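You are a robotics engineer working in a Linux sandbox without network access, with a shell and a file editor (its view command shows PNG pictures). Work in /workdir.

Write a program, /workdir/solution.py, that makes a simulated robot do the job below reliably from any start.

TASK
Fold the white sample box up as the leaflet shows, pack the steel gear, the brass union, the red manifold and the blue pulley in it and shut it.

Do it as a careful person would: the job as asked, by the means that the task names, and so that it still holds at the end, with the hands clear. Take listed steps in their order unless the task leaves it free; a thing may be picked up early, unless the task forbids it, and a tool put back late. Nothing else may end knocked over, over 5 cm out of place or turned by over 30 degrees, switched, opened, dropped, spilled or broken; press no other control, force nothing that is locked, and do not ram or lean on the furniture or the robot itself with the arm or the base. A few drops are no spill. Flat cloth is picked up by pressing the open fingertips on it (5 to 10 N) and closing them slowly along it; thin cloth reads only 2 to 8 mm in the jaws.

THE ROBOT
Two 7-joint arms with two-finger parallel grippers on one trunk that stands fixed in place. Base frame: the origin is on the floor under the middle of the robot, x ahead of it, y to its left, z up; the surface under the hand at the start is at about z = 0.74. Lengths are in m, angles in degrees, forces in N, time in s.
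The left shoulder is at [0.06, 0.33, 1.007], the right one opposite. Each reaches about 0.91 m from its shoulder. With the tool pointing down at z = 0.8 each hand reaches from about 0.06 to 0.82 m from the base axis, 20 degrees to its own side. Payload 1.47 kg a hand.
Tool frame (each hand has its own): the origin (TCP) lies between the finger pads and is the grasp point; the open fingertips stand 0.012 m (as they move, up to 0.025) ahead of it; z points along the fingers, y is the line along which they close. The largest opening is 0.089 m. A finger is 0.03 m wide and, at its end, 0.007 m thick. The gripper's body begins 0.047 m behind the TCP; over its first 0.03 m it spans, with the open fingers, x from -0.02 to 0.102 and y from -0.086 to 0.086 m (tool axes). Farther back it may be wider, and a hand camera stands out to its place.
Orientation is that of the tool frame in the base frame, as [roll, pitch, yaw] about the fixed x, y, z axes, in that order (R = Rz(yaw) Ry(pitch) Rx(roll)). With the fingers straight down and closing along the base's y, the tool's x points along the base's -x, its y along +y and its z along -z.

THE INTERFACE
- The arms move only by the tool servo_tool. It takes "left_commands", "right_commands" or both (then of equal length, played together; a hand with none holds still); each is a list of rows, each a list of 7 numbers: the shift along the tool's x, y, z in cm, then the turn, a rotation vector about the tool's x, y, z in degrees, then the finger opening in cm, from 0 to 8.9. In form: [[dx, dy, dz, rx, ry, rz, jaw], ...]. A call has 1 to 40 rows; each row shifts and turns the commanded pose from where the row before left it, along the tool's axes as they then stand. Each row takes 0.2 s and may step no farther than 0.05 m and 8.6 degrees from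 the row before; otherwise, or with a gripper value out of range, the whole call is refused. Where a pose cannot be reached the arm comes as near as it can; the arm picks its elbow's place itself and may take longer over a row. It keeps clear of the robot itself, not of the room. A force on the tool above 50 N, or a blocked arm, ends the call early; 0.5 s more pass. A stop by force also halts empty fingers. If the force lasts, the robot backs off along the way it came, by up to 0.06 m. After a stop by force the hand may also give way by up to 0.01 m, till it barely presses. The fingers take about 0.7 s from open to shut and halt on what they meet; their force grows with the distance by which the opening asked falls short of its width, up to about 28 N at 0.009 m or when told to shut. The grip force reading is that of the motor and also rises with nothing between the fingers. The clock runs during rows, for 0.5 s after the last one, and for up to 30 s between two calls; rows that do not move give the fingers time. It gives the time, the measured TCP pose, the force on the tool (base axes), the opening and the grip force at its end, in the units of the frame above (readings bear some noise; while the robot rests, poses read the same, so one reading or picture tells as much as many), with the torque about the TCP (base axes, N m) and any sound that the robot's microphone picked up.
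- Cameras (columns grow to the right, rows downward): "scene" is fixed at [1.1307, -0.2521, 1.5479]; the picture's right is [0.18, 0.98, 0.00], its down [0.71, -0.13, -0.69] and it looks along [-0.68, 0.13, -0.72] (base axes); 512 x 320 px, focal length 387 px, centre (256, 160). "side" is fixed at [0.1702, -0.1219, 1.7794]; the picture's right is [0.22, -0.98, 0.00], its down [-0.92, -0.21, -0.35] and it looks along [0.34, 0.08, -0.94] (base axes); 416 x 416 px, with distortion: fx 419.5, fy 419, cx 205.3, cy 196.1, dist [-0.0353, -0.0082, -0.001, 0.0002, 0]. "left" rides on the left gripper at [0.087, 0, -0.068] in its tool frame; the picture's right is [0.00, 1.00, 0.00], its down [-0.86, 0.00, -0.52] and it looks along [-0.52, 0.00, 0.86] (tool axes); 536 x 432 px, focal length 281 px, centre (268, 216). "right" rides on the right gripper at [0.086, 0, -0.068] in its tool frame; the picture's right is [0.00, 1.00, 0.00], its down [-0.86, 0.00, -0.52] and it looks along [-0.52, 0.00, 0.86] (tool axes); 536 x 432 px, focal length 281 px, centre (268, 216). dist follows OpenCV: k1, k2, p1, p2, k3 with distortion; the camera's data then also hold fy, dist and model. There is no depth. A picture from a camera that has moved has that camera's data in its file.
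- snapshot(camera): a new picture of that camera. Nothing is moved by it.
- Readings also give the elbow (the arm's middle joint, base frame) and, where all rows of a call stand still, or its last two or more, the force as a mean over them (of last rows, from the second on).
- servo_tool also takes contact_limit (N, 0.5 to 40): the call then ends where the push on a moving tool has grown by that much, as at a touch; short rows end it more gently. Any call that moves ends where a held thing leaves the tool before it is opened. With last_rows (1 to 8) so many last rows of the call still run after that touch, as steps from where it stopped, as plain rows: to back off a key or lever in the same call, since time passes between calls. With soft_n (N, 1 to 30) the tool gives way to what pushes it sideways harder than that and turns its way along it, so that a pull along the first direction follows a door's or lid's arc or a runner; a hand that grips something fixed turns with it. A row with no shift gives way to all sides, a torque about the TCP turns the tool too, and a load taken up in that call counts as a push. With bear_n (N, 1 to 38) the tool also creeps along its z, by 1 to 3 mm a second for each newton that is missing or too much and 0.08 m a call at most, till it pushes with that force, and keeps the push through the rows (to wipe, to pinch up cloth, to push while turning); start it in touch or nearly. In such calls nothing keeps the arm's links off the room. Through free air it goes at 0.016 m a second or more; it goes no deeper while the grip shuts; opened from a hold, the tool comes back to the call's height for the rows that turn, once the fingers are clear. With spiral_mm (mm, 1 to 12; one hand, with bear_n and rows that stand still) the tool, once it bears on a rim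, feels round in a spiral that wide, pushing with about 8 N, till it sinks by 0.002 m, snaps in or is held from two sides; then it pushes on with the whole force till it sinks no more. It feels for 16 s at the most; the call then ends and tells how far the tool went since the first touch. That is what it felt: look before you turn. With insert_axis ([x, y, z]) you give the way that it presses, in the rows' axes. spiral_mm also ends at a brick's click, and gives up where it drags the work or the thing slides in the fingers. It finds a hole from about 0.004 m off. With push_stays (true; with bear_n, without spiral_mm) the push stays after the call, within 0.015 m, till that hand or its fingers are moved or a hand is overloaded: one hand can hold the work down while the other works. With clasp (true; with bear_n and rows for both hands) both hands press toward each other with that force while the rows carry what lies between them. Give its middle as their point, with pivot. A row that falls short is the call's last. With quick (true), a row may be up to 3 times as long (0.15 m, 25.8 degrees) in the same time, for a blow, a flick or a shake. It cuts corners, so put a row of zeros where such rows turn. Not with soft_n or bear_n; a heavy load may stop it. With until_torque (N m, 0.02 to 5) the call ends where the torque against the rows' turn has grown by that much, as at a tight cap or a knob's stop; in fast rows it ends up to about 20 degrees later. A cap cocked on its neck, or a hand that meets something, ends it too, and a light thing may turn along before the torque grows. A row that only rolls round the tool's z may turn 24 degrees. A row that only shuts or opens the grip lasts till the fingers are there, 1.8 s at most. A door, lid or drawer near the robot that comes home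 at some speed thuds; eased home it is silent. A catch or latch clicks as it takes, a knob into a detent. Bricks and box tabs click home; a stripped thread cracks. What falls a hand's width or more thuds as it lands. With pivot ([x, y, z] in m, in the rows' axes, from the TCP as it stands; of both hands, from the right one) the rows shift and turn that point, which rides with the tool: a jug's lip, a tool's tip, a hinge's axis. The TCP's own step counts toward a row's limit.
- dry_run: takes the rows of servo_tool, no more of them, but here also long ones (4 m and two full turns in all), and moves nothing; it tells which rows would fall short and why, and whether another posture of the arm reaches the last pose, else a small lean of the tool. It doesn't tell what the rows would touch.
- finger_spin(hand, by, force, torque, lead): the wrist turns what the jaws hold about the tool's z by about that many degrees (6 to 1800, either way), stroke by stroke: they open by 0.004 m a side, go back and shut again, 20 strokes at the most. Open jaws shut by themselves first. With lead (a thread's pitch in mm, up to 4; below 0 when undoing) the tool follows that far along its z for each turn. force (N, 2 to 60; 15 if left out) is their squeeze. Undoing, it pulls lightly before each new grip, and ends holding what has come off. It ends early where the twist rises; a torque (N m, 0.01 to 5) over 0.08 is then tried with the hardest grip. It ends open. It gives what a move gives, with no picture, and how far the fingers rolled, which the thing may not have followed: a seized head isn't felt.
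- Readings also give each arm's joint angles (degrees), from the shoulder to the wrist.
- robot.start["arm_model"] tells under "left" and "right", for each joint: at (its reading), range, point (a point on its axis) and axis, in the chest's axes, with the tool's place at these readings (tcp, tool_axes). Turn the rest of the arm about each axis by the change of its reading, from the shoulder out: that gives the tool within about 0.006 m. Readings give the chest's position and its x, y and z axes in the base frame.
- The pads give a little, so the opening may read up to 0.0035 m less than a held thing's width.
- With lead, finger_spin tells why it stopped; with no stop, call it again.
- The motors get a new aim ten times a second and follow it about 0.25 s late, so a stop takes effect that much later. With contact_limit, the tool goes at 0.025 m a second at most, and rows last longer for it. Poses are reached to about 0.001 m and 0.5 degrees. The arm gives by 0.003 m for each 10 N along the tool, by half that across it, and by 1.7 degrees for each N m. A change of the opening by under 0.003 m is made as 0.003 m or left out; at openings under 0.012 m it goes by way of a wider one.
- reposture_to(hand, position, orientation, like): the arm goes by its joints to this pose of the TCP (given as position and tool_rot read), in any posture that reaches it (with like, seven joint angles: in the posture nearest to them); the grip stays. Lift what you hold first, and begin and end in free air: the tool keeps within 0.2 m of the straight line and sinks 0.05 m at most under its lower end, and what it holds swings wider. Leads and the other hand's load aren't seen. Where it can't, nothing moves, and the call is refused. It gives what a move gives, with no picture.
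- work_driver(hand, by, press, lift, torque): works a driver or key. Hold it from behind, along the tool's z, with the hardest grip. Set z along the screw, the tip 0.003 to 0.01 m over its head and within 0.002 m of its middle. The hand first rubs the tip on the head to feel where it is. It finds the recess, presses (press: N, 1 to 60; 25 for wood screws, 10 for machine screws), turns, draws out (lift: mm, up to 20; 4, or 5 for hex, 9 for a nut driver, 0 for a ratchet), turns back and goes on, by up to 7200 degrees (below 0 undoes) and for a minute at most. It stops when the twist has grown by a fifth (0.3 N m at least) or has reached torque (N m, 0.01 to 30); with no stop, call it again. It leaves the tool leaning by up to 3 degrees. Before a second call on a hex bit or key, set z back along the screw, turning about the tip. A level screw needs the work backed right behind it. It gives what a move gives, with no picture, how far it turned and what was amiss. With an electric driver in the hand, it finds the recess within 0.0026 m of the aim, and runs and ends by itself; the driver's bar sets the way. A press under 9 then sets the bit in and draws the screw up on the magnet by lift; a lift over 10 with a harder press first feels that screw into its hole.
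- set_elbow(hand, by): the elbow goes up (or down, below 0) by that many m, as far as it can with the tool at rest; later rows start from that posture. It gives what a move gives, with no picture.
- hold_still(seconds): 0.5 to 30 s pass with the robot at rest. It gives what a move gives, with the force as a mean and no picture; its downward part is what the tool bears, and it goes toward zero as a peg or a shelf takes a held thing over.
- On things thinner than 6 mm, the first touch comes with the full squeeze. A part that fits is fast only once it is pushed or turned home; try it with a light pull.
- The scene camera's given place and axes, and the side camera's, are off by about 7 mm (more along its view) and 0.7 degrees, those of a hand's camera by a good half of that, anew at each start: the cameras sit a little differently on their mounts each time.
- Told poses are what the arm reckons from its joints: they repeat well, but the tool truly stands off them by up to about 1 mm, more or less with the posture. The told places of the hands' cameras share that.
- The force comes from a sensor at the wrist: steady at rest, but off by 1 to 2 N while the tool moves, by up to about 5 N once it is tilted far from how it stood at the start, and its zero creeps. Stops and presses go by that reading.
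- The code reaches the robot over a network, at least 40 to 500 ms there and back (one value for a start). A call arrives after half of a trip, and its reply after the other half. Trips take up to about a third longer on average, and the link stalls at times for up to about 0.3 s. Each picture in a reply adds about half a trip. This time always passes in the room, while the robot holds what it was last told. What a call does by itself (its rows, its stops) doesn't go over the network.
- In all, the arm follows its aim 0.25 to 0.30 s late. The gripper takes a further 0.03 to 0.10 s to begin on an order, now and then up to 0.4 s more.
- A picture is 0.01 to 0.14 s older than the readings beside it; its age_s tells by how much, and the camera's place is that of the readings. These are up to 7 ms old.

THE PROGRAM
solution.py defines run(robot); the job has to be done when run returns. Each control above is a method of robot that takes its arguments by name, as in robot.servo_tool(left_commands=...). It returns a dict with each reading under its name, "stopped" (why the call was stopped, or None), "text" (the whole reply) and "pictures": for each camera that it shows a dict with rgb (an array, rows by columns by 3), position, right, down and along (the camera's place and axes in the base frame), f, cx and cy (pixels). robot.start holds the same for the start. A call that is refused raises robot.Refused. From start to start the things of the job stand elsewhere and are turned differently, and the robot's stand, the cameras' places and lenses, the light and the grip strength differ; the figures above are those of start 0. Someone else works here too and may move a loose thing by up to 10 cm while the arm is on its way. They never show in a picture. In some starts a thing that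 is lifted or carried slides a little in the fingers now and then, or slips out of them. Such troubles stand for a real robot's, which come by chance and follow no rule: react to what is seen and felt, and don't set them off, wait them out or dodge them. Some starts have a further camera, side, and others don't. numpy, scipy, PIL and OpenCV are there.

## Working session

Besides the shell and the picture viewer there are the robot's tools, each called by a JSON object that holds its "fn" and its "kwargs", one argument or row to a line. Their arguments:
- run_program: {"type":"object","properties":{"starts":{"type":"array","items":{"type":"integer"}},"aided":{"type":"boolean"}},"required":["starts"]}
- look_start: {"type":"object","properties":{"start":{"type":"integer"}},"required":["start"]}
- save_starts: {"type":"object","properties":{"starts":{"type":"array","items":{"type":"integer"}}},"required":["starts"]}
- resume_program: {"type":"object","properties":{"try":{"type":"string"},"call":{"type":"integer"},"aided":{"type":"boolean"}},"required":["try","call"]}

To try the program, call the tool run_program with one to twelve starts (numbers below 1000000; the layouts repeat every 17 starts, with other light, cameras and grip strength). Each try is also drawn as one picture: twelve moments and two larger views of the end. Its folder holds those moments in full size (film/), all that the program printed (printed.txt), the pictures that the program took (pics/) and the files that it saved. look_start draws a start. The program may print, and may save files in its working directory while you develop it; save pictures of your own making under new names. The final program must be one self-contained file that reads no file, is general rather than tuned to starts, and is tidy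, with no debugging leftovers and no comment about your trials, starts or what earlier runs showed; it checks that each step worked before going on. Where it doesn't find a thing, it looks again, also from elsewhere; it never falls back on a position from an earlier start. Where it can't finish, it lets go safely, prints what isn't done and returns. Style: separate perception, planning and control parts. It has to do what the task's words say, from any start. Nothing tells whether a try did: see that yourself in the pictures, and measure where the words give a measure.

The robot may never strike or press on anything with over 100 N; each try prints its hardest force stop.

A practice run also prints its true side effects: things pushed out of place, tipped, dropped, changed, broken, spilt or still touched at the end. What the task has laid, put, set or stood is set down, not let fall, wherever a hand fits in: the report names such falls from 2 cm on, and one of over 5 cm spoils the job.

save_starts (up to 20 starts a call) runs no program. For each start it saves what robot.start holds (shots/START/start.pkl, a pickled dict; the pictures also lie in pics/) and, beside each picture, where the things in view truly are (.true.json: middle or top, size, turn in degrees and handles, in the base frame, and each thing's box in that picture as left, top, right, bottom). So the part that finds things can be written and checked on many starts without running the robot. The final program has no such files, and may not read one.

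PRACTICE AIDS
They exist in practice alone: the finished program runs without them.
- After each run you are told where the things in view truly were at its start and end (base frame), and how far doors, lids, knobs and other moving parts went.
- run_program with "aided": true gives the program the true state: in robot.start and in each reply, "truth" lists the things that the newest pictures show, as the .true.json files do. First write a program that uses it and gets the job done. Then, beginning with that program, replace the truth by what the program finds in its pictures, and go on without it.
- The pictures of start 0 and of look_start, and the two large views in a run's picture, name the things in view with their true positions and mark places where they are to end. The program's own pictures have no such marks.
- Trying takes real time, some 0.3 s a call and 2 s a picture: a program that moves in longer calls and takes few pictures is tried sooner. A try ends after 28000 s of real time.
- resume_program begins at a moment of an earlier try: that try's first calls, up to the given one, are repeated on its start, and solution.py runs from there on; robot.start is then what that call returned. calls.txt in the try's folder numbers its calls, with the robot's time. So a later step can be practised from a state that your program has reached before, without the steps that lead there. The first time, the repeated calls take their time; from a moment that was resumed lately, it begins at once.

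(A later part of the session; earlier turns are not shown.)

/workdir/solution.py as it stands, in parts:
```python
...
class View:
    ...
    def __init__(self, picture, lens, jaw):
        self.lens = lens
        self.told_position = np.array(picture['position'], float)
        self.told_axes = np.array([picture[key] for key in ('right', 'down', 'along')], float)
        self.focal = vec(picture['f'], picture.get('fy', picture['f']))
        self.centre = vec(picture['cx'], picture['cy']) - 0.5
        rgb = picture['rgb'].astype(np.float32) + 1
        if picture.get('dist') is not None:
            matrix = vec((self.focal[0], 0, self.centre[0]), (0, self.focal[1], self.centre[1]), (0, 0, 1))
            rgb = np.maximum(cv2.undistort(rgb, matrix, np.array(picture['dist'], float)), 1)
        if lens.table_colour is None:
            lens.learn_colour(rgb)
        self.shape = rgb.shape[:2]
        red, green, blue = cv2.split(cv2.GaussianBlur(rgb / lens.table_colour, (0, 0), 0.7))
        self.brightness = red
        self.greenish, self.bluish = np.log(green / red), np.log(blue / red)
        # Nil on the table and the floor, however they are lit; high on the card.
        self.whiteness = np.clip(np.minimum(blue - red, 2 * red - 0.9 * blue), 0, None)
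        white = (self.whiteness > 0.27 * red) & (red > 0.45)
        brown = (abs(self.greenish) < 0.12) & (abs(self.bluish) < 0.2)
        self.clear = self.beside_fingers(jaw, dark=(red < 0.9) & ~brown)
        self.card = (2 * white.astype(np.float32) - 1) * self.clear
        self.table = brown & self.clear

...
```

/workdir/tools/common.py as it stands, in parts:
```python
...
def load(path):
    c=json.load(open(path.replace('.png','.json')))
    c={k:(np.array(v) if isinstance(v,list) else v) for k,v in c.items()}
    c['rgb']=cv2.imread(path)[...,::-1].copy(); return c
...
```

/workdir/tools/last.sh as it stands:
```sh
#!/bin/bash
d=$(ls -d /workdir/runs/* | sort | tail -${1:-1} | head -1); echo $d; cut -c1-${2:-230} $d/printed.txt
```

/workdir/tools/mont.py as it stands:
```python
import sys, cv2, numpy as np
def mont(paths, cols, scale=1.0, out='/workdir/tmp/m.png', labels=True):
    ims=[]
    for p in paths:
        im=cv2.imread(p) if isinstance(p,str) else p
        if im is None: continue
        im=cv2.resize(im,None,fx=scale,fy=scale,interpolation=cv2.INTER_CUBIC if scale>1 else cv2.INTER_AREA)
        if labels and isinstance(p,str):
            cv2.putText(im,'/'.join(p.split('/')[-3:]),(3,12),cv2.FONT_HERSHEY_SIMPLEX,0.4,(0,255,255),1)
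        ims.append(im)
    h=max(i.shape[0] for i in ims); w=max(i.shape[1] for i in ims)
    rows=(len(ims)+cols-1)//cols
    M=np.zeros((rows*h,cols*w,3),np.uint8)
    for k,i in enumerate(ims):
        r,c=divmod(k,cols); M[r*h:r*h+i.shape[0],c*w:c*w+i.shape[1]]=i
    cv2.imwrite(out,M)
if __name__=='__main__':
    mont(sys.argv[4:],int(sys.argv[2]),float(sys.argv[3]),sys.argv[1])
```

```bash
cd /workdir && cmp solution.py runs/052_start51/solution.py && echo same && cat > tools/lastlook.py <<'E'
import sys,glob,json,numpy as np,cv2
from mont import mont
def inbox(run):
    ps=sorted((p for p in glob.glob(f'/workdir/runs/{run}/pics/*_right.png')),key=lambda p:int(p.split('/')[-1].split('_')[0]))
    for p in ps[::-1][2:8]:
        c=json.load(open(p.replace('.png','.json')))
        last=json.load(open(ps[-1].replace('.png','.json')))
        if abs(c['position'][2]-1.05)<0.01 and 0.07<c['position'][1]-last['position'][1]<0.13: return p
    return ps[-3]
ims=[]
for run in sys.argv[1:]:
    p=inbox(run); im=cv2.imread(p); h,w=im.shape[:2]; im=im[20:300,w//2-160:w//2+160].copy()
    cv2.putText(im,run+' '+p.split('/')[-1],(3,14),0,0.45,(0,255,255)); ims.append(im)
mont(ims,4)
E
tools/py tools/lastlook.py $(ls runs | grep 052_)
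```

```text
same
```

View /workdir/tmp/m.png

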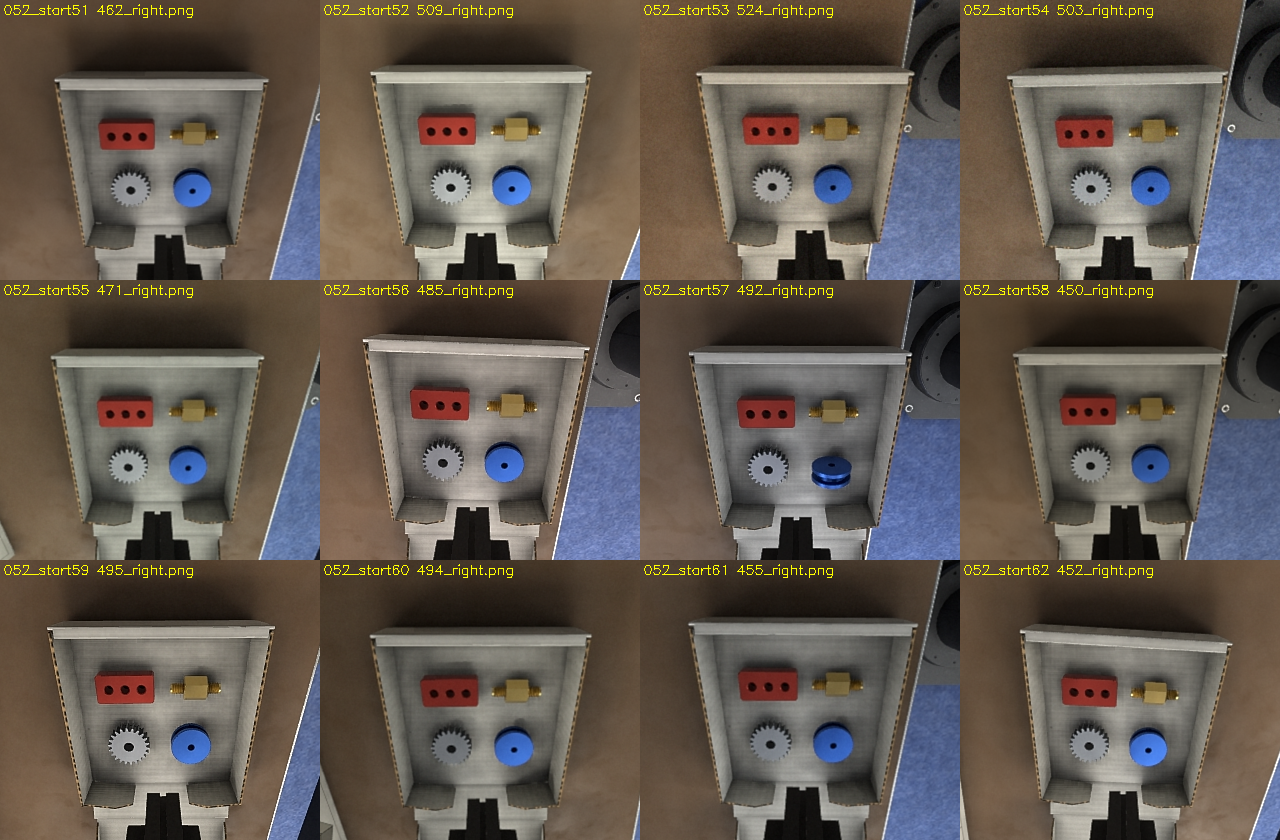

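View /workdir/runs/052_start56/film.png

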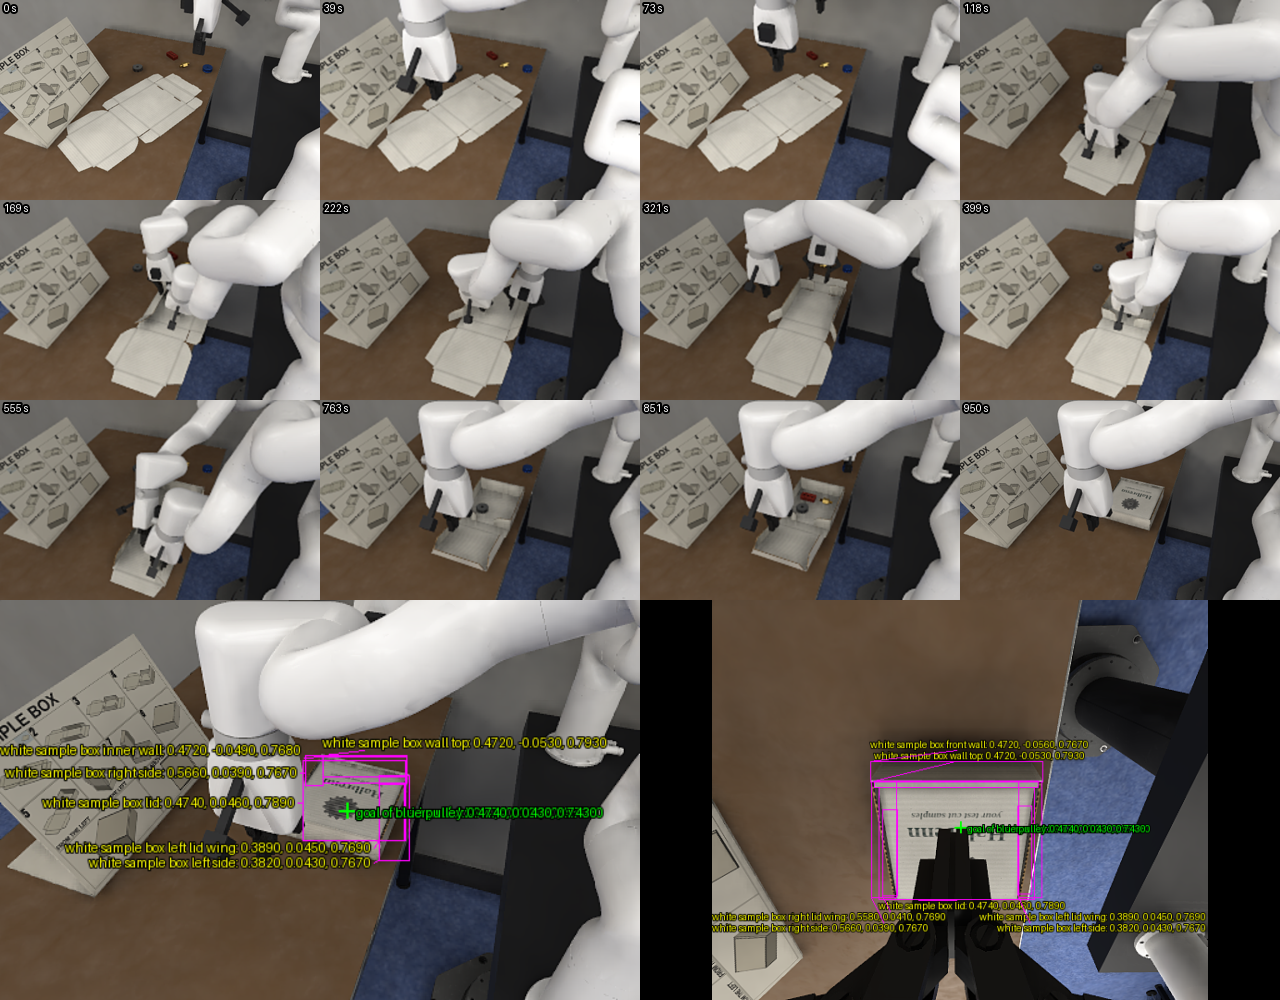

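{"fn": "run_program", "kwargs": {
  "starts": [63,64,65,66,67]
}}

```text
start 63: the program ran to its end; ended at 885 s after 432 calls; force stops 0; side effects: none; picture: runs/053_start63/film.png
truly, at the start (base frame, m): white sample box middle [0.602, 0.074, 0.741], turned -8.0 degrees; steel gear middle [0.63, -0.246, 0.748], turned 160.0 degrees; white sample box inside top [0.602, 0.076, 0.743], turned -8.0 degrees; brass union middle [0.723, -0.12, 0.751], turned -92.0 degrees; red manifold middle [0.516, -0.173, 0.749], turned 79.0 degrees; blue pulley middle [0.713, -0.215, 0.749], turned 161.0 degrees; white sample box back wall middle [0.619, 0.195, 0.741], turned to -0.0 degrees (shut 90.0, open 0.0); white sample box lid middle [0.635, 0.311, 0.741], turned to 0.0 degrees (shut 90.0, open 0.0); white sample box left back ear middle [0.503, 0.211, 0.741], turned to 0.0 degrees (shut 90.0, open 0.0); white sample box left lid wing middle [0.529, 0.329, 0.741], turned to 0.0 degrees (shut 90.0, open 0.0); white sample box right back ear middle [0.735, 0.179, 0.741], turned to 0.0 degrees (shut 90.0, open 0.0); white sample box right lid wing middle [0.742, 0.3, 0.741], turned to 0.0 degrees (shut 90.0, open 0.0); white sample box lid flap middle [0.65, 0.423, 0.741], turned to 0.0 degrees (shut 90.0, open 0.0); white sample box left side middle [0.486, 0.09, 0.741], turned to 0.0 degrees (shut 90.0, open 0.0); white sample box right side middle [0.718, 0.058, 0.741], turned to 0.0 degrees (shut 90.0, open 0.0); white sample box left front ear middle [0.47, -0.031, 0.741], turned to -0.0 degrees (shut 90.0, open 0.0)
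truly, at the end (base frame, m): white sample box middle [0.47, 0.038, 0.741], turned 0.0 degrees; steel gear middle [0.508, 0.07, 0.751], turned 144.0 degrees; white sample box inside top [0.47, 0.039, 0.743], turned 0.0 degrees; brass union middle [0.434, 0.001, 0.754], turned 180.0 degrees; red manifold middle [0.506, 0.002, 0.752], turned -1.0 degrees; blue pulley middle [0.435, 0.071, 0.752], turned 145.0 degrees; white sample box wall top middle [0.469, -0.056, 0.793], turned to 81.3 degrees (shut 90.0, open 0.0); white sample box front wall middle [0.469, -0.059, 0.767], turned to 89.5 degrees (shut 90.0, open 0.0); white sample box inner wall middle [0.47, -0.052, 0.768], turned to 97.8 degrees (shut 90.0, open 0.0); white sample box lid flap middle [0.47, -0.049, 0.765], turned to 88.2 degrees (shut 90.0, open 0.0); white sample box right front ear middle [0.532, -0.056, 0.767], turned to 89.6 degrees (shut 90.0, open 0.0); white sample box left front ear middle [0.407, -0.055, 0.767], turned to 89.6 degrees (shut 90.0, open 0.0); white sample box lid middle [0.47, 0.043, 0.789], turned to 92.1 degrees (shut 90.0, open 0.0); white sample box right lid wing middle [0.555, 0.039, 0.769], turned to 96.8 degrees (shut 90.0, open 0.0); white sample box left lid wing middle [0.386, 0.041, 0.769], turned to 96.4 degrees (shut 90.0, open 0.0); white sample box right side middle [0.562, 0.037, 0.767], turned to 89.4 degrees (shut 90.0, open 0.0)
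truly, parts that move: white sample box back wall turns from 90 (shut) to 0 (open) degrees: -0 at the start, -0.1 to 90.5 on the way, 90 at the end; white sample box lid turns from 90 (shut) to 0 (open) degrees: 0 at the start, -1.6 to 92.1 on the way, 92.1 at the end; white sample box left back ear turns from 90 (shut) to 0 (open) degrees: 0 at the start, -68.1 to 159.7 on the way, 89.6 at the end; white sample box left lid wing turns from 90 (shut) to 0 (open) degrees: 0 at the start, 0 to 161.3 on the way, 96.4 at the end; white sample box right back ear turns from 90 (shut) to 0 (open) degrees: 0 at the start, -70.4 to 158.7 on the way, 89.6 at the end; white sample box right lid wing turns from 90 (shut) to 0 (open) degrees: 0 at the start, 0 to 161.8 on the way, 96.8 at the end; white sample box lid flap turns from 90 (shut) to 0 (open) degrees: 0 at the start, 0 to 112.1 on the way, 88.2 at the end; white sample box left side turns from 90 (shut) to 0 (open) degrees: 0 at the start, 0 to 157.6 on the way, 89.4 at the end
The box is folded, packed and shut.

start 64: the program ran to its end; ended at 934 s after 469 calls; force stops 0; side effects: none; picture: runs/053_start64/film.png
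truly, at the start (base frame, m): white sample box middle [0.518, 0.129, 0.741], turned 15.0 degrees; steel gear middle [0.532, -0.147, 0.748], turned 149.0 degrees; white sample box inside top [0.518, 0.131, 0.743], turned 15.0 degrees; brass union middle [0.486, -0.221, 0.751], turned -26.0 degrees; red manifold middle [0.803, -0.149, 0.749], turned 103.0 degrees; blue pulley middle [0.527, -0.361, 0.749], turned -170.0 degrees; white sample box left side middle [0.405, 0.099, 0.741], turned to 0.0 degrees (shut 90.0, open 0.0); white sample box left back ear middle [0.374, 0.216, 0.741], turned to 0.0 degrees (shut 90.0, open 0.0); white sample box back wall middle [0.487, 0.247, 0.741], turned to 0.0 degrees (shut 90.0, open 0.0); white sample box left front ear middle [0.437, -0.02, 0.741], turned to -0.0 degrees (shut 90.0, open 0.0); white sample box front wall middle [0.55, 0.011, 0.741], turned to -0.0 degrees (shut 90.0, open 0.0); white sample box wall top middle [0.558, -0.017, 0.741], turned to 0.0 degrees (shut 90.0, open 0.0); white sample box right side middle [0.632, 0.159, 0.741], turned to 0.0 degrees (shut 90.0, open 0.0); white sample box inner wall middle [0.565, -0.044, 0.741], turned to 0.0 degrees (shut 90.0, open 0.0); white sample box right back ear middle [0.6, 0.277, 0.741], turned to 0.0 degrees (shut 90.0, open 0.0); white sample box left lid wing middle [0.352, 0.336, 0.741], turned to 0.0 degrees (shut 90.0, open 0.0)
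truly, at the end (base frame, m): white sample box middle [0.471, 0.063, 0.741], turned 0.0 degrees; steel gear middle [0.508, 0.098, 0.751], turned 135.0 degrees; white sample box inside top [0.471, 0.065, 0.743], turned 0.0 degrees; brass union middle [0.437, 0.029, 0.754], turned 0.0 degrees; red manifold middle [0.508, 0.029, 0.752], turned -180.0 degrees; blue pulley middle [0.435, 0.098, 0.752], turned -171.0 degrees; white sample box wall top middle [0.471, -0.03, 0.793], turned to 81.0 degrees (shut 90.0, open 0.0); white sample box front wall middle [0.471, -0.033, 0.767], turned to 89.5 degrees (shut 90.0, open 0.0); white sample box inner wall middle [0.471, -0.026, 0.768], turned to 98.1 degrees (shut 90.0, open 0.0); white sample box lid flap middle [0.471, -0.023, 0.765], turned to 88.2 degrees (shut 90.0, open 0.0); white sample box left front ear middle [0.409, -0.03, 0.767], turned to 89.6 degrees (shut 90.0, open 0.0); white sample box right front ear middle [0.534, -0.03, 0.767], turned to 89.6 degrees (shut 90.0, open 0.0); white sample box lid middle [0.471, 0.068, 0.789], turned to 92.1 degrees (shut 90.0, open 0.0); white sample box right lid wing middle [0.556, 0.066, 0.769], turned to 96.6 degrees (shut 90.0, open 0.0); white sample box left lid wing middle [0.386, 0.065, 0.769], turned to 95.8 degrees (shut 90.0, open 0.0); white sample box left side middle [0.379, 0.063, 0.767], turned to 89.4 degrees (shut 90.0, open 0.0)
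truly, parts that move: white sample box left side turns from 90 (shut) to 0 (open) degrees: 0 at the start, 0 to 157.9 on the way, 89.4 at the end; white sample box left back ear turns from 90 (shut) to 0 (open) degrees: 0 at the start, -69.2 to 159.3 on the way, 89.6 at the end; white sample box back wall turns from 90 (shut) to 0 (open) degrees: 0 at the start, 0 to 90.5 on the way, 90 at the end; white sample box left front ear turns from 90 (shut) to 0 (open) degrees: -0 at the start, -69.2 to 164.3 on the way, 89.6 at the end; white sample box front wall turns from 90 (shut) to 0 (open) degrees: -0 at the start, -0 to 90.5 on the way, 89.5 at the end; white sample box wall top turns from 90 (shut) to 0 (open) degrees: 0 at the start, 0 to 97.8 on the way, 81 at the end; white sample box right side turns from 90 (shut) to 0 (open) degrees: 0 at the start, 0 to 158.9 on the way, 89.4 at the end; white sample box inner wall turns from 90 (shut) to 0 (open) degrees: 0 at the start, 0 to 108.8 on the way, 98.1 at the end
brass union: the part slipped out of the fingers
The box is folded, packed and shut.

start 65: the program ran to its end; ended at 1025 s after 423 calls; force stops 0; side effects: none; picture: runs/053_start65/film.png
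truly, at the start (base frame, m): white sample box middle [0.499, 0.113, 0.741], turned -1.0 degrees; steel gear middle [0.381, -0.194, 0.748], turned -68.0 degrees; white sample box inside top [0.499, 0.115, 0.743], turned -1.0 degrees; brass union middle [0.498, -0.322, 0.751], turned -174.0 degrees; red manifold middle [0.493, -0.144, 0.749], turned 37.0 degrees; blue pulley middle [0.579, -0.279, 0.749], turned -67.0 degrees; white sample box left side middle [0.382, 0.116, 0.741], turned to 0.0 degrees (shut 90.0, open 0.0); white sample box left front ear middle [0.38, -0.007, 0.741], turned to -0.0 degrees (shut 90.0, open 0.0); white sample box left back ear middle [0.385, 0.237, 0.741], turned to 0.0 degrees (shut 90.0, open 0.0); white sample box front wall middle [0.497, -0.009, 0.741], turned to -0.0 degrees (shut 90.0, open 0.0); white sample box back wall middle [0.502, 0.235, 0.741], turned to -0.0 degrees (shut 90.0, open 0.0); white sample box wall top middle [0.496, -0.038, 0.741], turned to -0.0 degrees (shut 90.0, open 0.0); white sample box inner wall middle [0.496, -0.066, 0.741], turned to 0.0 degrees (shut 90.0, open 0.0); white sample box right side middle [0.616, 0.111, 0.741], turned to 0.0 degrees (shut 90.0, open 0.0); white sample box left lid wing middle [0.397, 0.358, 0.741], turned to 0.0 degrees (shut 90.0, open 0.0); white sample box lid middle [0.504, 0.352, 0.741], turned to 0.0 degrees (shut 90.0, open 0.0)
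truly, at the end (base frame, m): white sample box middle [0.469, 0.06, 0.741], turned 0.0 degrees; steel gear middle [0.507, 0.093, 0.751], turned -99.0 degrees; white sample box inside top [0.469, 0.061, 0.743], turned 0.0 degrees; brass union middle [0.434, 0.025, 0.754], turned -180.0 degrees; red manifold middle [0.505, 0.024, 0.752], turned 0.0 degrees; blue pulley middle [0.434, 0.093, 0.752], turned -70.0 degrees; white sample box wall top middle [0.469, -0.034, 0.793], turned to 81.8 degrees (shut 90.0, open 0.0); white sample box front wall middle [0.469, -0.037, 0.767], turned to 89.5 degrees (shut 90.0, open 0.0); white sample box inner wall middle [0.469, -0.03, 0.768], turned to 97.3 degrees (shut 90.0, open 0.0); white sample box lid flap middle [0.469, -0.025, 0.765], turned to 85.5 degrees (shut 90.0, open 0.0); white sample box right front ear middle [0.531, -0.034, 0.767], turned to 89.6 degrees (shut 90.0, open 0.0); white sample box left front ear middle [0.407, -0.034, 0.767], turned to 89.6 degrees (shut 90.0, open 0.0); white sample box lid middle [0.469, 0.067, 0.789], turned to 94.3 degrees (shut 90.0, open 0.0); white sample box right lid wing middle [0.554, 0.064, 0.769], turned to 96.8 degrees (shut 90.0, open 0.0); white sample box left lid wing middle [0.384, 0.064, 0.769], turned to 96.2 degrees (shut 90.0, open 0.0); white sample box right side middle [0.561, 0.06, 0.767], turned to 89.6 degrees (shut 90.0, open 0.0)
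truly, parts that move: white sample box left side turns from 90 (shut) to 0 (open) degrees: 0 at the start, 0 to 158.3 on the way, 89.7 at the end; white sample box left front ear turns from 90 (shut) to 0 (open) degrees: -0 at the start, -70.3 to 164 on the way, 89.6 at the end; white sample box left back ear turns from 90 (shut) to 0 (open) degrees: 0 at the start, -70.2 to 159.6 on the way, 89.5 at the end; white sample box front wall turns from 90 (shut) to 0 (open) degrees: -0 at the start, -0 to 90.5 on the way, 89.5 at the end; white sample box back wall turns from 90 (shut) to 0 (open) degrees: -0 at the start, -0 to 90.5 on the way, 87.8 at the end; white sample box wall top turns from 90 (shut) to 0 (open) degrees: -0 at the start, -0 to 97.5 on the way, 81.8 at the end; white sample box inner wall turns from 90 (shut) to 0 (open) degrees: 0 at the start, 0 to 109.6 on the way, 97.3 at the end; white sample box right side turns from 90 (shut) to 0 (open) degrees: 0 at the start, 0 to 158.6 on the way, 89.6 at the end
The box is folded, packed and shut.

start 66: the program ran to its end; ended at 938 s after 446 calls; force stops 0; side effects: none; picture: runs/053_start66/film.png
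truly, at the start (base frame, m): white sample box middle [0.417, 0.054, 0.741], turned -24.0 degrees; steel gear middle [0.689, -0.192, 0.748], turned 12.0 degrees; white sample box inside top [0.418, 0.055, 0.743], turned -24.0 degrees; brass union middle [0.354, -0.178, 0.751], turned -15.0 degrees; red manifold middle [0.351, -0.246, 0.749], turned 176.0 degrees; blue pulley middle [0.609, -0.244, 0.749], turned -163.0 degrees; white sample box left side middle [0.31, 0.102, 0.741], turned to 0.0 degrees (shut 90.0, open 0.0); white sample box back wall middle [0.467, 0.165, 0.741], turned to -0.0 degrees (shut 90.0, open 0.0); white sample box left back ear middle [0.361, 0.213, 0.741], turned to 0.0 degrees (shut 90.0, open 0.0); white sample box front wall middle [0.367, -0.058, 0.741], turned to -0.0 degrees (shut 90.0, open 0.0); white sample box left front ear middle [0.26, -0.01, 0.741], turned to 0.0 degrees (shut 90.0, open 0.0); white sample box right side middle [0.524, 0.005, 0.741], turned to 0.0 degrees (shut 90.0, open 0.0); white sample box wall top middle [0.355, -0.084, 0.741], turned to -0.0 degrees (shut 90.0, open 0.0); white sample box right back ear middle [0.574, 0.117, 0.741], turned to 0.0 degrees (shut 90.0, open 0.0); white sample box inner wall middle [0.344, -0.11, 0.741], turned to -0.0 degrees (shut 90.0, open 0.0); white sample box right front ear middle [0.474, -0.106, 0.741], turned to -0.0 degrees (shut 90.0, open 0.0)
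truly, at the end (base frame, m): white sample box middle [0.416, 0.06, 0.741], turned -12.0 degrees; steel gear middle [0.459, 0.085, 0.751], turned -15.0 degrees; white sample box inside top [0.417, 0.062, 0.743], turned -12.0 degrees; brass union middle [0.373, 0.034, 0.754], turned -12.0 degrees; blue pulley middle [0.388, 0.101, 0.752], turned 168.0 degrees; white sample box wall top middle [0.396, -0.031, 0.793], turned to 81.6 degrees (shut 90.0, open 0.0); white sample box front wall middle [0.396, -0.034, 0.767], turned to 89.5 degrees (shut 90.0, open 0.0); white sample box inner wall middle [0.397, -0.027, 0.768], turned to 97.5 degrees (shut 90.0, open 0.0); white sample box lid flap middle [0.398, -0.024, 0.765], turned to 87.7 degrees (shut 90.0, open 0.0); white sample box right front ear middle [0.457, -0.044, 0.767], turned to 89.6 degrees (shut 90.0, open 0.0); white sample box left front ear middle [0.335, -0.018, 0.767], turned to 89.6 degrees (shut 90.0, open 0.0); white sample box lid middle [0.418, 0.065, 0.789], turned to 92.4 degrees (shut 90.0, open 0.0); white sample box left lid wing middle [0.335, 0.081, 0.769], turned to 97.5 degrees (shut 90.0, open 0.0); white sample box right lid wing middle [0.5, 0.044, 0.769], turned to 94.9 degrees (shut 90.0, open 0.0); white sample box right side middle [0.506, 0.04, 0.767], turned to 89.4 degrees (shut 90.0, open 0.0); white sample box left side middle [0.327, 0.08, 0.767], turned to 89.9 degrees (shut 90.0, open 0.0)
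truly, parts that move: white sample box left side turns from 90 (shut) to 0 (open) degrees: 0 at the start, 0 to 157.7 on the way, 89.9 at the end; white sample box back wall turns from 90 (shut) to 0 (open) degrees: -0 at the start, -0.1 to 90.5 on the way, 89.6 at the end; white sample box left back ear turns from 90 (shut) to 0 (open) degrees: 0 at the start, -68.3 to 160.9 on the way, 89.6 at the end; white sample box front wall turns from 90 (shut) to 0 (open) degrees: -0 at the start, -0 to 90.5 on the way, 89.5 at the end; white sample box left front ear turns from 90 (shut) to 0 (open) degrees: 0 at the start, -68.4 to 164.4 on the way, 89.6 at the end; white sample box right side turns from 90 (shut) to 0 (open) degrees: 0 at the start, 0 to 158.1 on the way, 89.4 at the end; white sample box wall top turns from 90 (shut) to 0 (open) degrees: -0 at the start, -0 to 97.6 on the way, 81.6 at the end; white sample box right back ear turns from 90 (shut) to 0 (open) degrees: 0 at the start, -69.8 to 157.5 on the way, 89.6 at the end
The box is folded, packed and shut.

start 67: the program ran to its end; ended at 1065 s after 495 calls; force stops 0; side effects: none; picture: runs/053_start67/film.png
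truly, at the start (base frame, m): white sample box middle [0.48, -0.027, 0.741], turned 23.0 degrees; steel gear middle [0.553, -0.305, 0.748], turned 66.0 degrees; white sample box inside top [0.48, -0.026, 0.743], turned 23.0 degrees; brass union middle [0.623, -0.24, 0.751], turned -169.0 degrees; red manifold middle [0.437, -0.488, 0.749], turned -50.0 degrees; blue pulley middle [0.406, -0.281, 0.749], turned -96.0 degrees; white sample box back wall middle [0.433, 0.085, 0.741], turned to 0.0 degrees (shut 90.0, open 0.0); white sample box left side middle [0.373, -0.073, 0.741], turned to 0.0 degrees (shut 90.0, open 0.0); white sample box right side middle [0.588, 0.019, 0.741], turned to 0.0 degrees (shut 90.0, open 0.0); white sample box left back ear middle [0.325, 0.039, 0.741], turned to 0.0 degrees (shut 90.0, open 0.0); white sample box front wall middle [0.528, -0.14, 0.741], turned to -0.0 degrees (shut 90.0, open 0.0); white sample box right back ear middle [0.54, 0.131, 0.741], turned to 0.0 degrees (shut 90.0, open 0.0); white sample box wall top middle [0.539, -0.166, 0.741], turned to 0.0 degrees (shut 90.0, open 0.0); white sample box left front ear middle [0.421, -0.186, 0.741], turned to -0.0 degrees (shut 90.0, open 0.0); white sample box right front ear middle [0.636, -0.094, 0.741], turned to -0.0 degrees (shut 90.0, open 0.0); white sample box inner wall middle [0.551, -0.192, 0.741], turned to 0.0 degrees (shut 90.0, open 0.0)
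truly, at the end (base frame, m): white sample box middle [0.478, 0.039, 0.741], turned 0.0 degrees; steel gear middle [0.516, 0.074, 0.751], turned 67.0 degrees; white sample box inside top [0.478, 0.041, 0.743], turned 0.0 degrees; brass union middle [0.443, 0.005, 0.754], turned -180.0 degrees; red manifold middle [0.513, 0.005, 0.752], turned 0.0 degrees; blue pulley middle [0.443, 0.073, 0.752], turned -117.0 degrees; white sample box wall top middle [0.478, -0.054, 0.793], turned to 81.6 degrees (shut 90.0, open 0.0); white sample box front wall middle [0.478, -0.057, 0.767], turned to 89.5 degrees (shut 90.0, open 0.0); white sample box inner wall middle [0.478, -0.05, 0.768], turned to 97.6 degrees (shut 90.0, open 0.0); white sample box lid flap middle [0.478, -0.046, 0.765], turned to 85.5 degrees (shut 90.0, open 0.0); white sample box left front ear middle [0.416, -0.054, 0.767], turned to 89.6 degrees (shut 90.0, open 0.0); white sample box right front ear middle [0.541, -0.054, 0.767], turned to 89.6 degrees (shut 90.0, open 0.0); white sample box lid middle [0.478, 0.046, 0.789], turned to 94.3 degrees (shut 90.0, open 0.0); white sample box right lid wing middle [0.563, 0.044, 0.769], turned to 97.2 degrees (shut 90.0, open 0.0); white sample box left lid wing middle [0.393, 0.044, 0.769], turned to 96.3 degrees (shut 90.0, open 0.0); white sample box left side middle [0.386, 0.039, 0.767], turned to 89.6 degrees (shut 90.0, open 0.0)
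truly, parts that move: white sample box back wall turns from 90 (shut) to 0 (open) degrees: 0 at the start, 0 to 90.5 on the way, 87.8 at the end; white sample box left side turns from 90 (shut) to 0 (open) degrees: 0 at the start, 0 to 157.9 on the way, 89.6 at the end; white sample box right side turns from 90 (shut) to 0 (open) degrees: 0 at the start, 0 to 158.7 on the way, 89.6 at the end; white sample box left back ear turns from 90 (shut) to 0 (open) degrees: 0 at the start, -68.9 to 158.3 on the way, 89.5 at the end; white sample box front wall turns from 90 (shut) to 0 (open) degrees: -0 at the start, -0 to 90.5 on the way, 89.5 at the end; white sample box right back ear turns from 90 (shut) to 0 (open) degrees: 0 at the start, -71.4 to 159.5 on the way, 89.5 at the end; white sample box wall top turns from 90 (shut) to 0 (open) degrees: 0 at the start, 0 to 97.8 on the way, 81.6 at the end; white sample box left front ear turns from 90 (shut) to 0 (open) degrees: -0 at the start, -69 to 164.6 on the way, 89.6 at the end
folding the far side: the pad slid off the edge of the far side
folding the far wing: the pad slid off the edge of the far wing
blue pulley: the part slipped out of the fingers
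The box is folded, packed and shut.
```

```bash
cd /workdir && for d in runs/052_start* runs/053_start*; do cmp -s solution.py $d/solution.py || echo "differs $d"; done; cat > tmp/t6.py <<'E'
import sys,glob,cv2,os
sys.argv=sys.argv[:1]+sorted(r for r in os.listdir('/workdir/runs') if r.startswith('053_'))
exec(open('/workdir/tools/lastlook.py').read().replace('mont(ims,4)',''))
ims=[cv2.resize(i,(256,224)) for i in ims]+[np.zeros((224,256,3),np.uint8)]
for run in sorted(r for r in os.listdir('/workdir/runs') if r[:4] in ('052_','053_')):
    im=cv2.imread(sorted(glob.glob(f'/workdir/runs/{run}/film/*.png'))[-1]); h,w=im.shape[:2]
    im=cv2.resize(im[:,w//2-int(h*4/7)+w//12:w//2+int(h*4/7)+w//12],(256,224),interpolation=cv2.INTER_AREA); cv2.putText(im,run[4:]+' end',(3,14),0,0.45,(0,255,255)); ims.append(im)
mont(ims,6)
E
tools/py tmp/t6.py; python3 -m pyflakes solution.py; grep -nE "^(import|from) |open\(|pickle|truth|TODO|debug|trial[s ]|start [0-9]" solution.py | head -20; awk 'length>120' solution.py | wc -l; grep -H -v "is folded, packed" runs/05[23]_start*/printed.txt | sed -E 's|runs/05._start||; s|/printed.txt||' | awk -F: '{print $3}' | sed -E 's/ the (far|near) .*//' | sort | uniq -c; for k in "slipped out" "pad slid" "no longer under"; do echo "$k: $(grep -l "$k" runs/05[23]_start*/printed.txt | wc -l) tries"; done
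```

```text
7:import re
8:from collections import namedtuple
9:from contextlib import suppress
10:from itertools import product
12:import cv2
13:import numpy as np
14:from scipy.spatial.transform import Rotation
488:        trial = box.folded(angles)
510:        trial = apply(values)
516:        trial = apply(values)
0
      2  it is no longer under the hand
      9  the pad slid off the edge of
      6  the part slipped out of the fingers
slipped out: 6 tries
pad slid: 6 tries
no longer under: 2 tries
python3.13: No module named pyflakes
```

View /workdir/tmp/m.png

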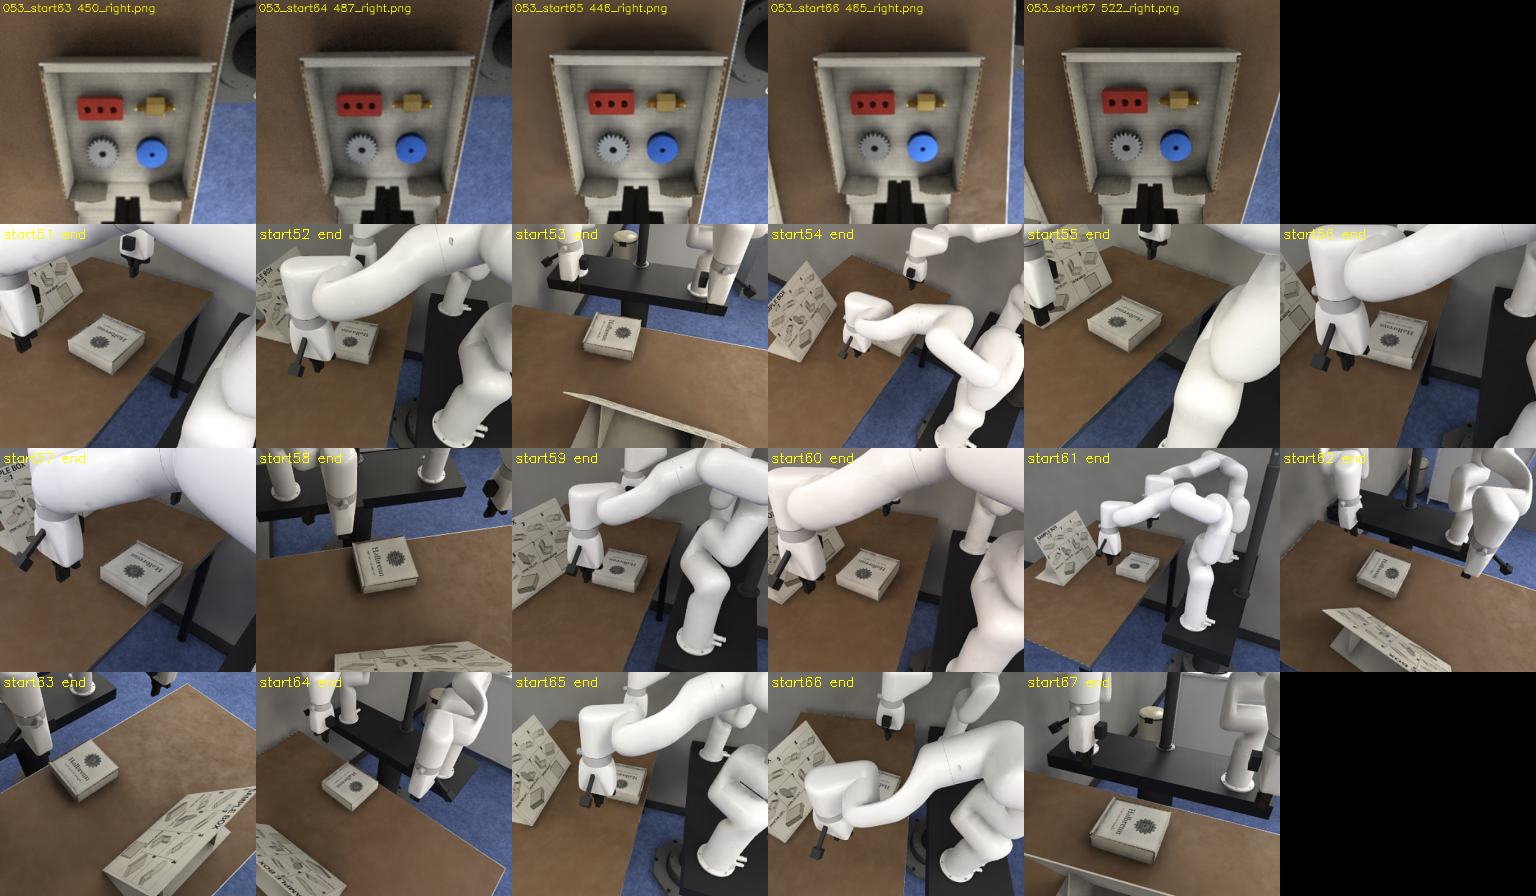

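```bash
cd /workdir && ls -l --time-style=full-iso solution.py && wc -l solution.py && python3 -m py_compile solution.py && echo compiles && grep -nE "open\(|pickle|truth|imwrite|\.save\(|np\.load|json" solution.py | head -20; echo ---; ls -dt --time-style=full-iso -l */ | head -15
```

```text
-rw-r--r-- 1 agent agent 99188 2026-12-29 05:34:27.964745944 +0000 solution.py
2050 solution.py
compiles
---
drwxr-xr-x   2 agent agent 4096 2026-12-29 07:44:18.550535864 +0000 __pycache__/
drwxr-xr-x   4 agent agent 4096 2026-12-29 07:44:03.996275908 +0000 tmp/
drwxr-xr-x 134 agent agent 4096 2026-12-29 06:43:32.716102310 +0000 runs/
drwxr-xr-x   2 agent agent 4096 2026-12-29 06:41:53.268097556 +0000 tools/
drwxr-xr-x   2 agent agent 4096 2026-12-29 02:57:49.299135982 +0000 src/
drwxr-xr-x   3 agent agent 4096 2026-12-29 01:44:02.459243219 +0000 old/
drwxr-xr-x  36 agent agent 4096 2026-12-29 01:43:53.087242771 +0000 shots/
drwxr-xr-x   2 agent agent 4096 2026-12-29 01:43:36.263241967 +0000 pics/
drwxr-xr-x   3 agent agent 4096 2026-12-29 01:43:36.257153192 +0000 start0/
```

View /workdir/tmp/m.png

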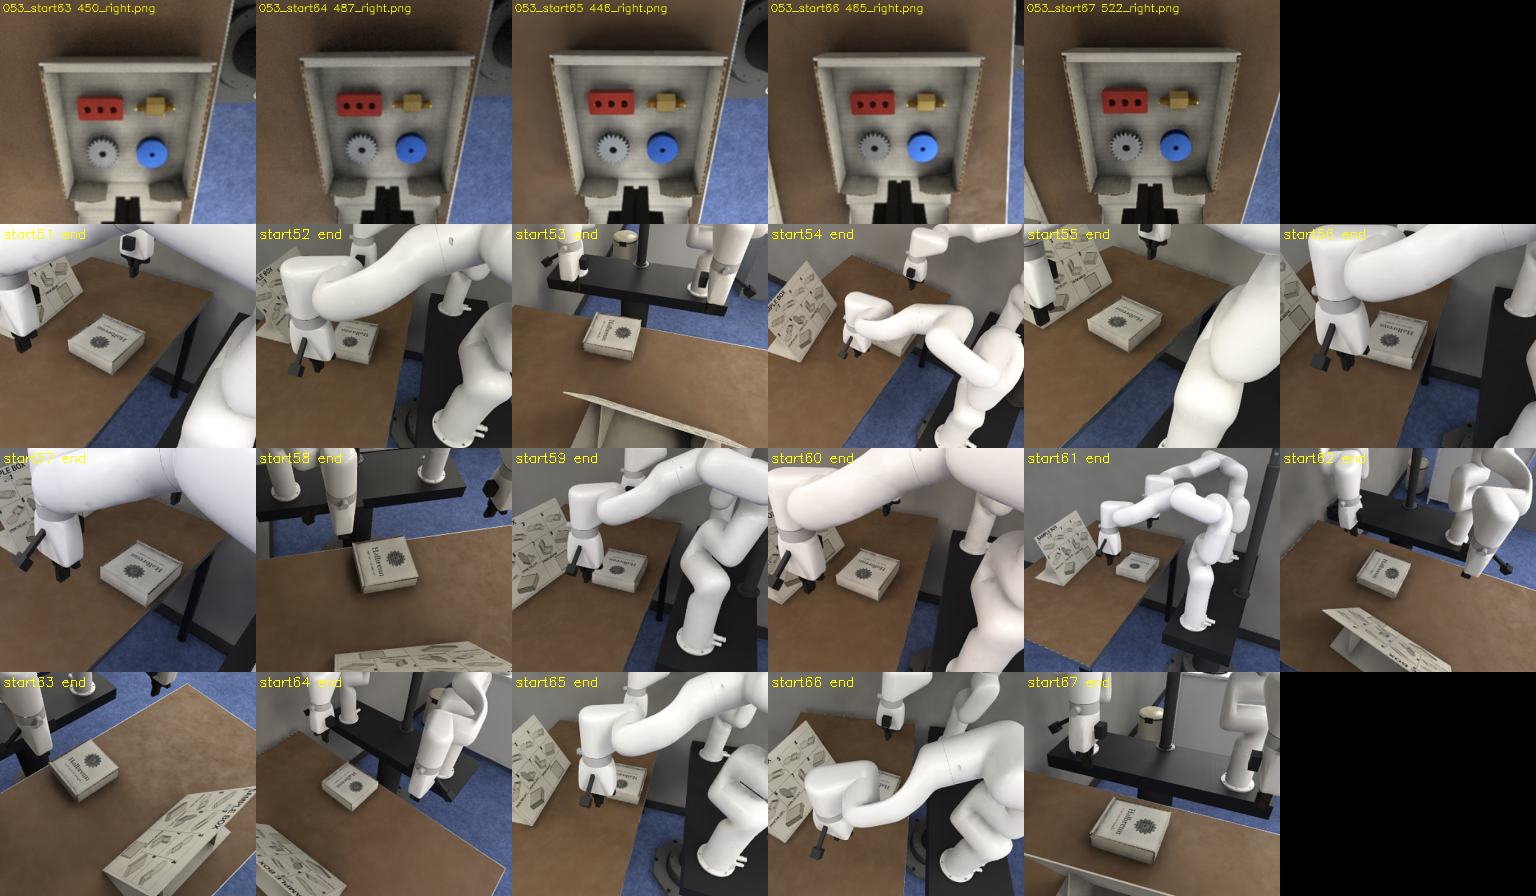

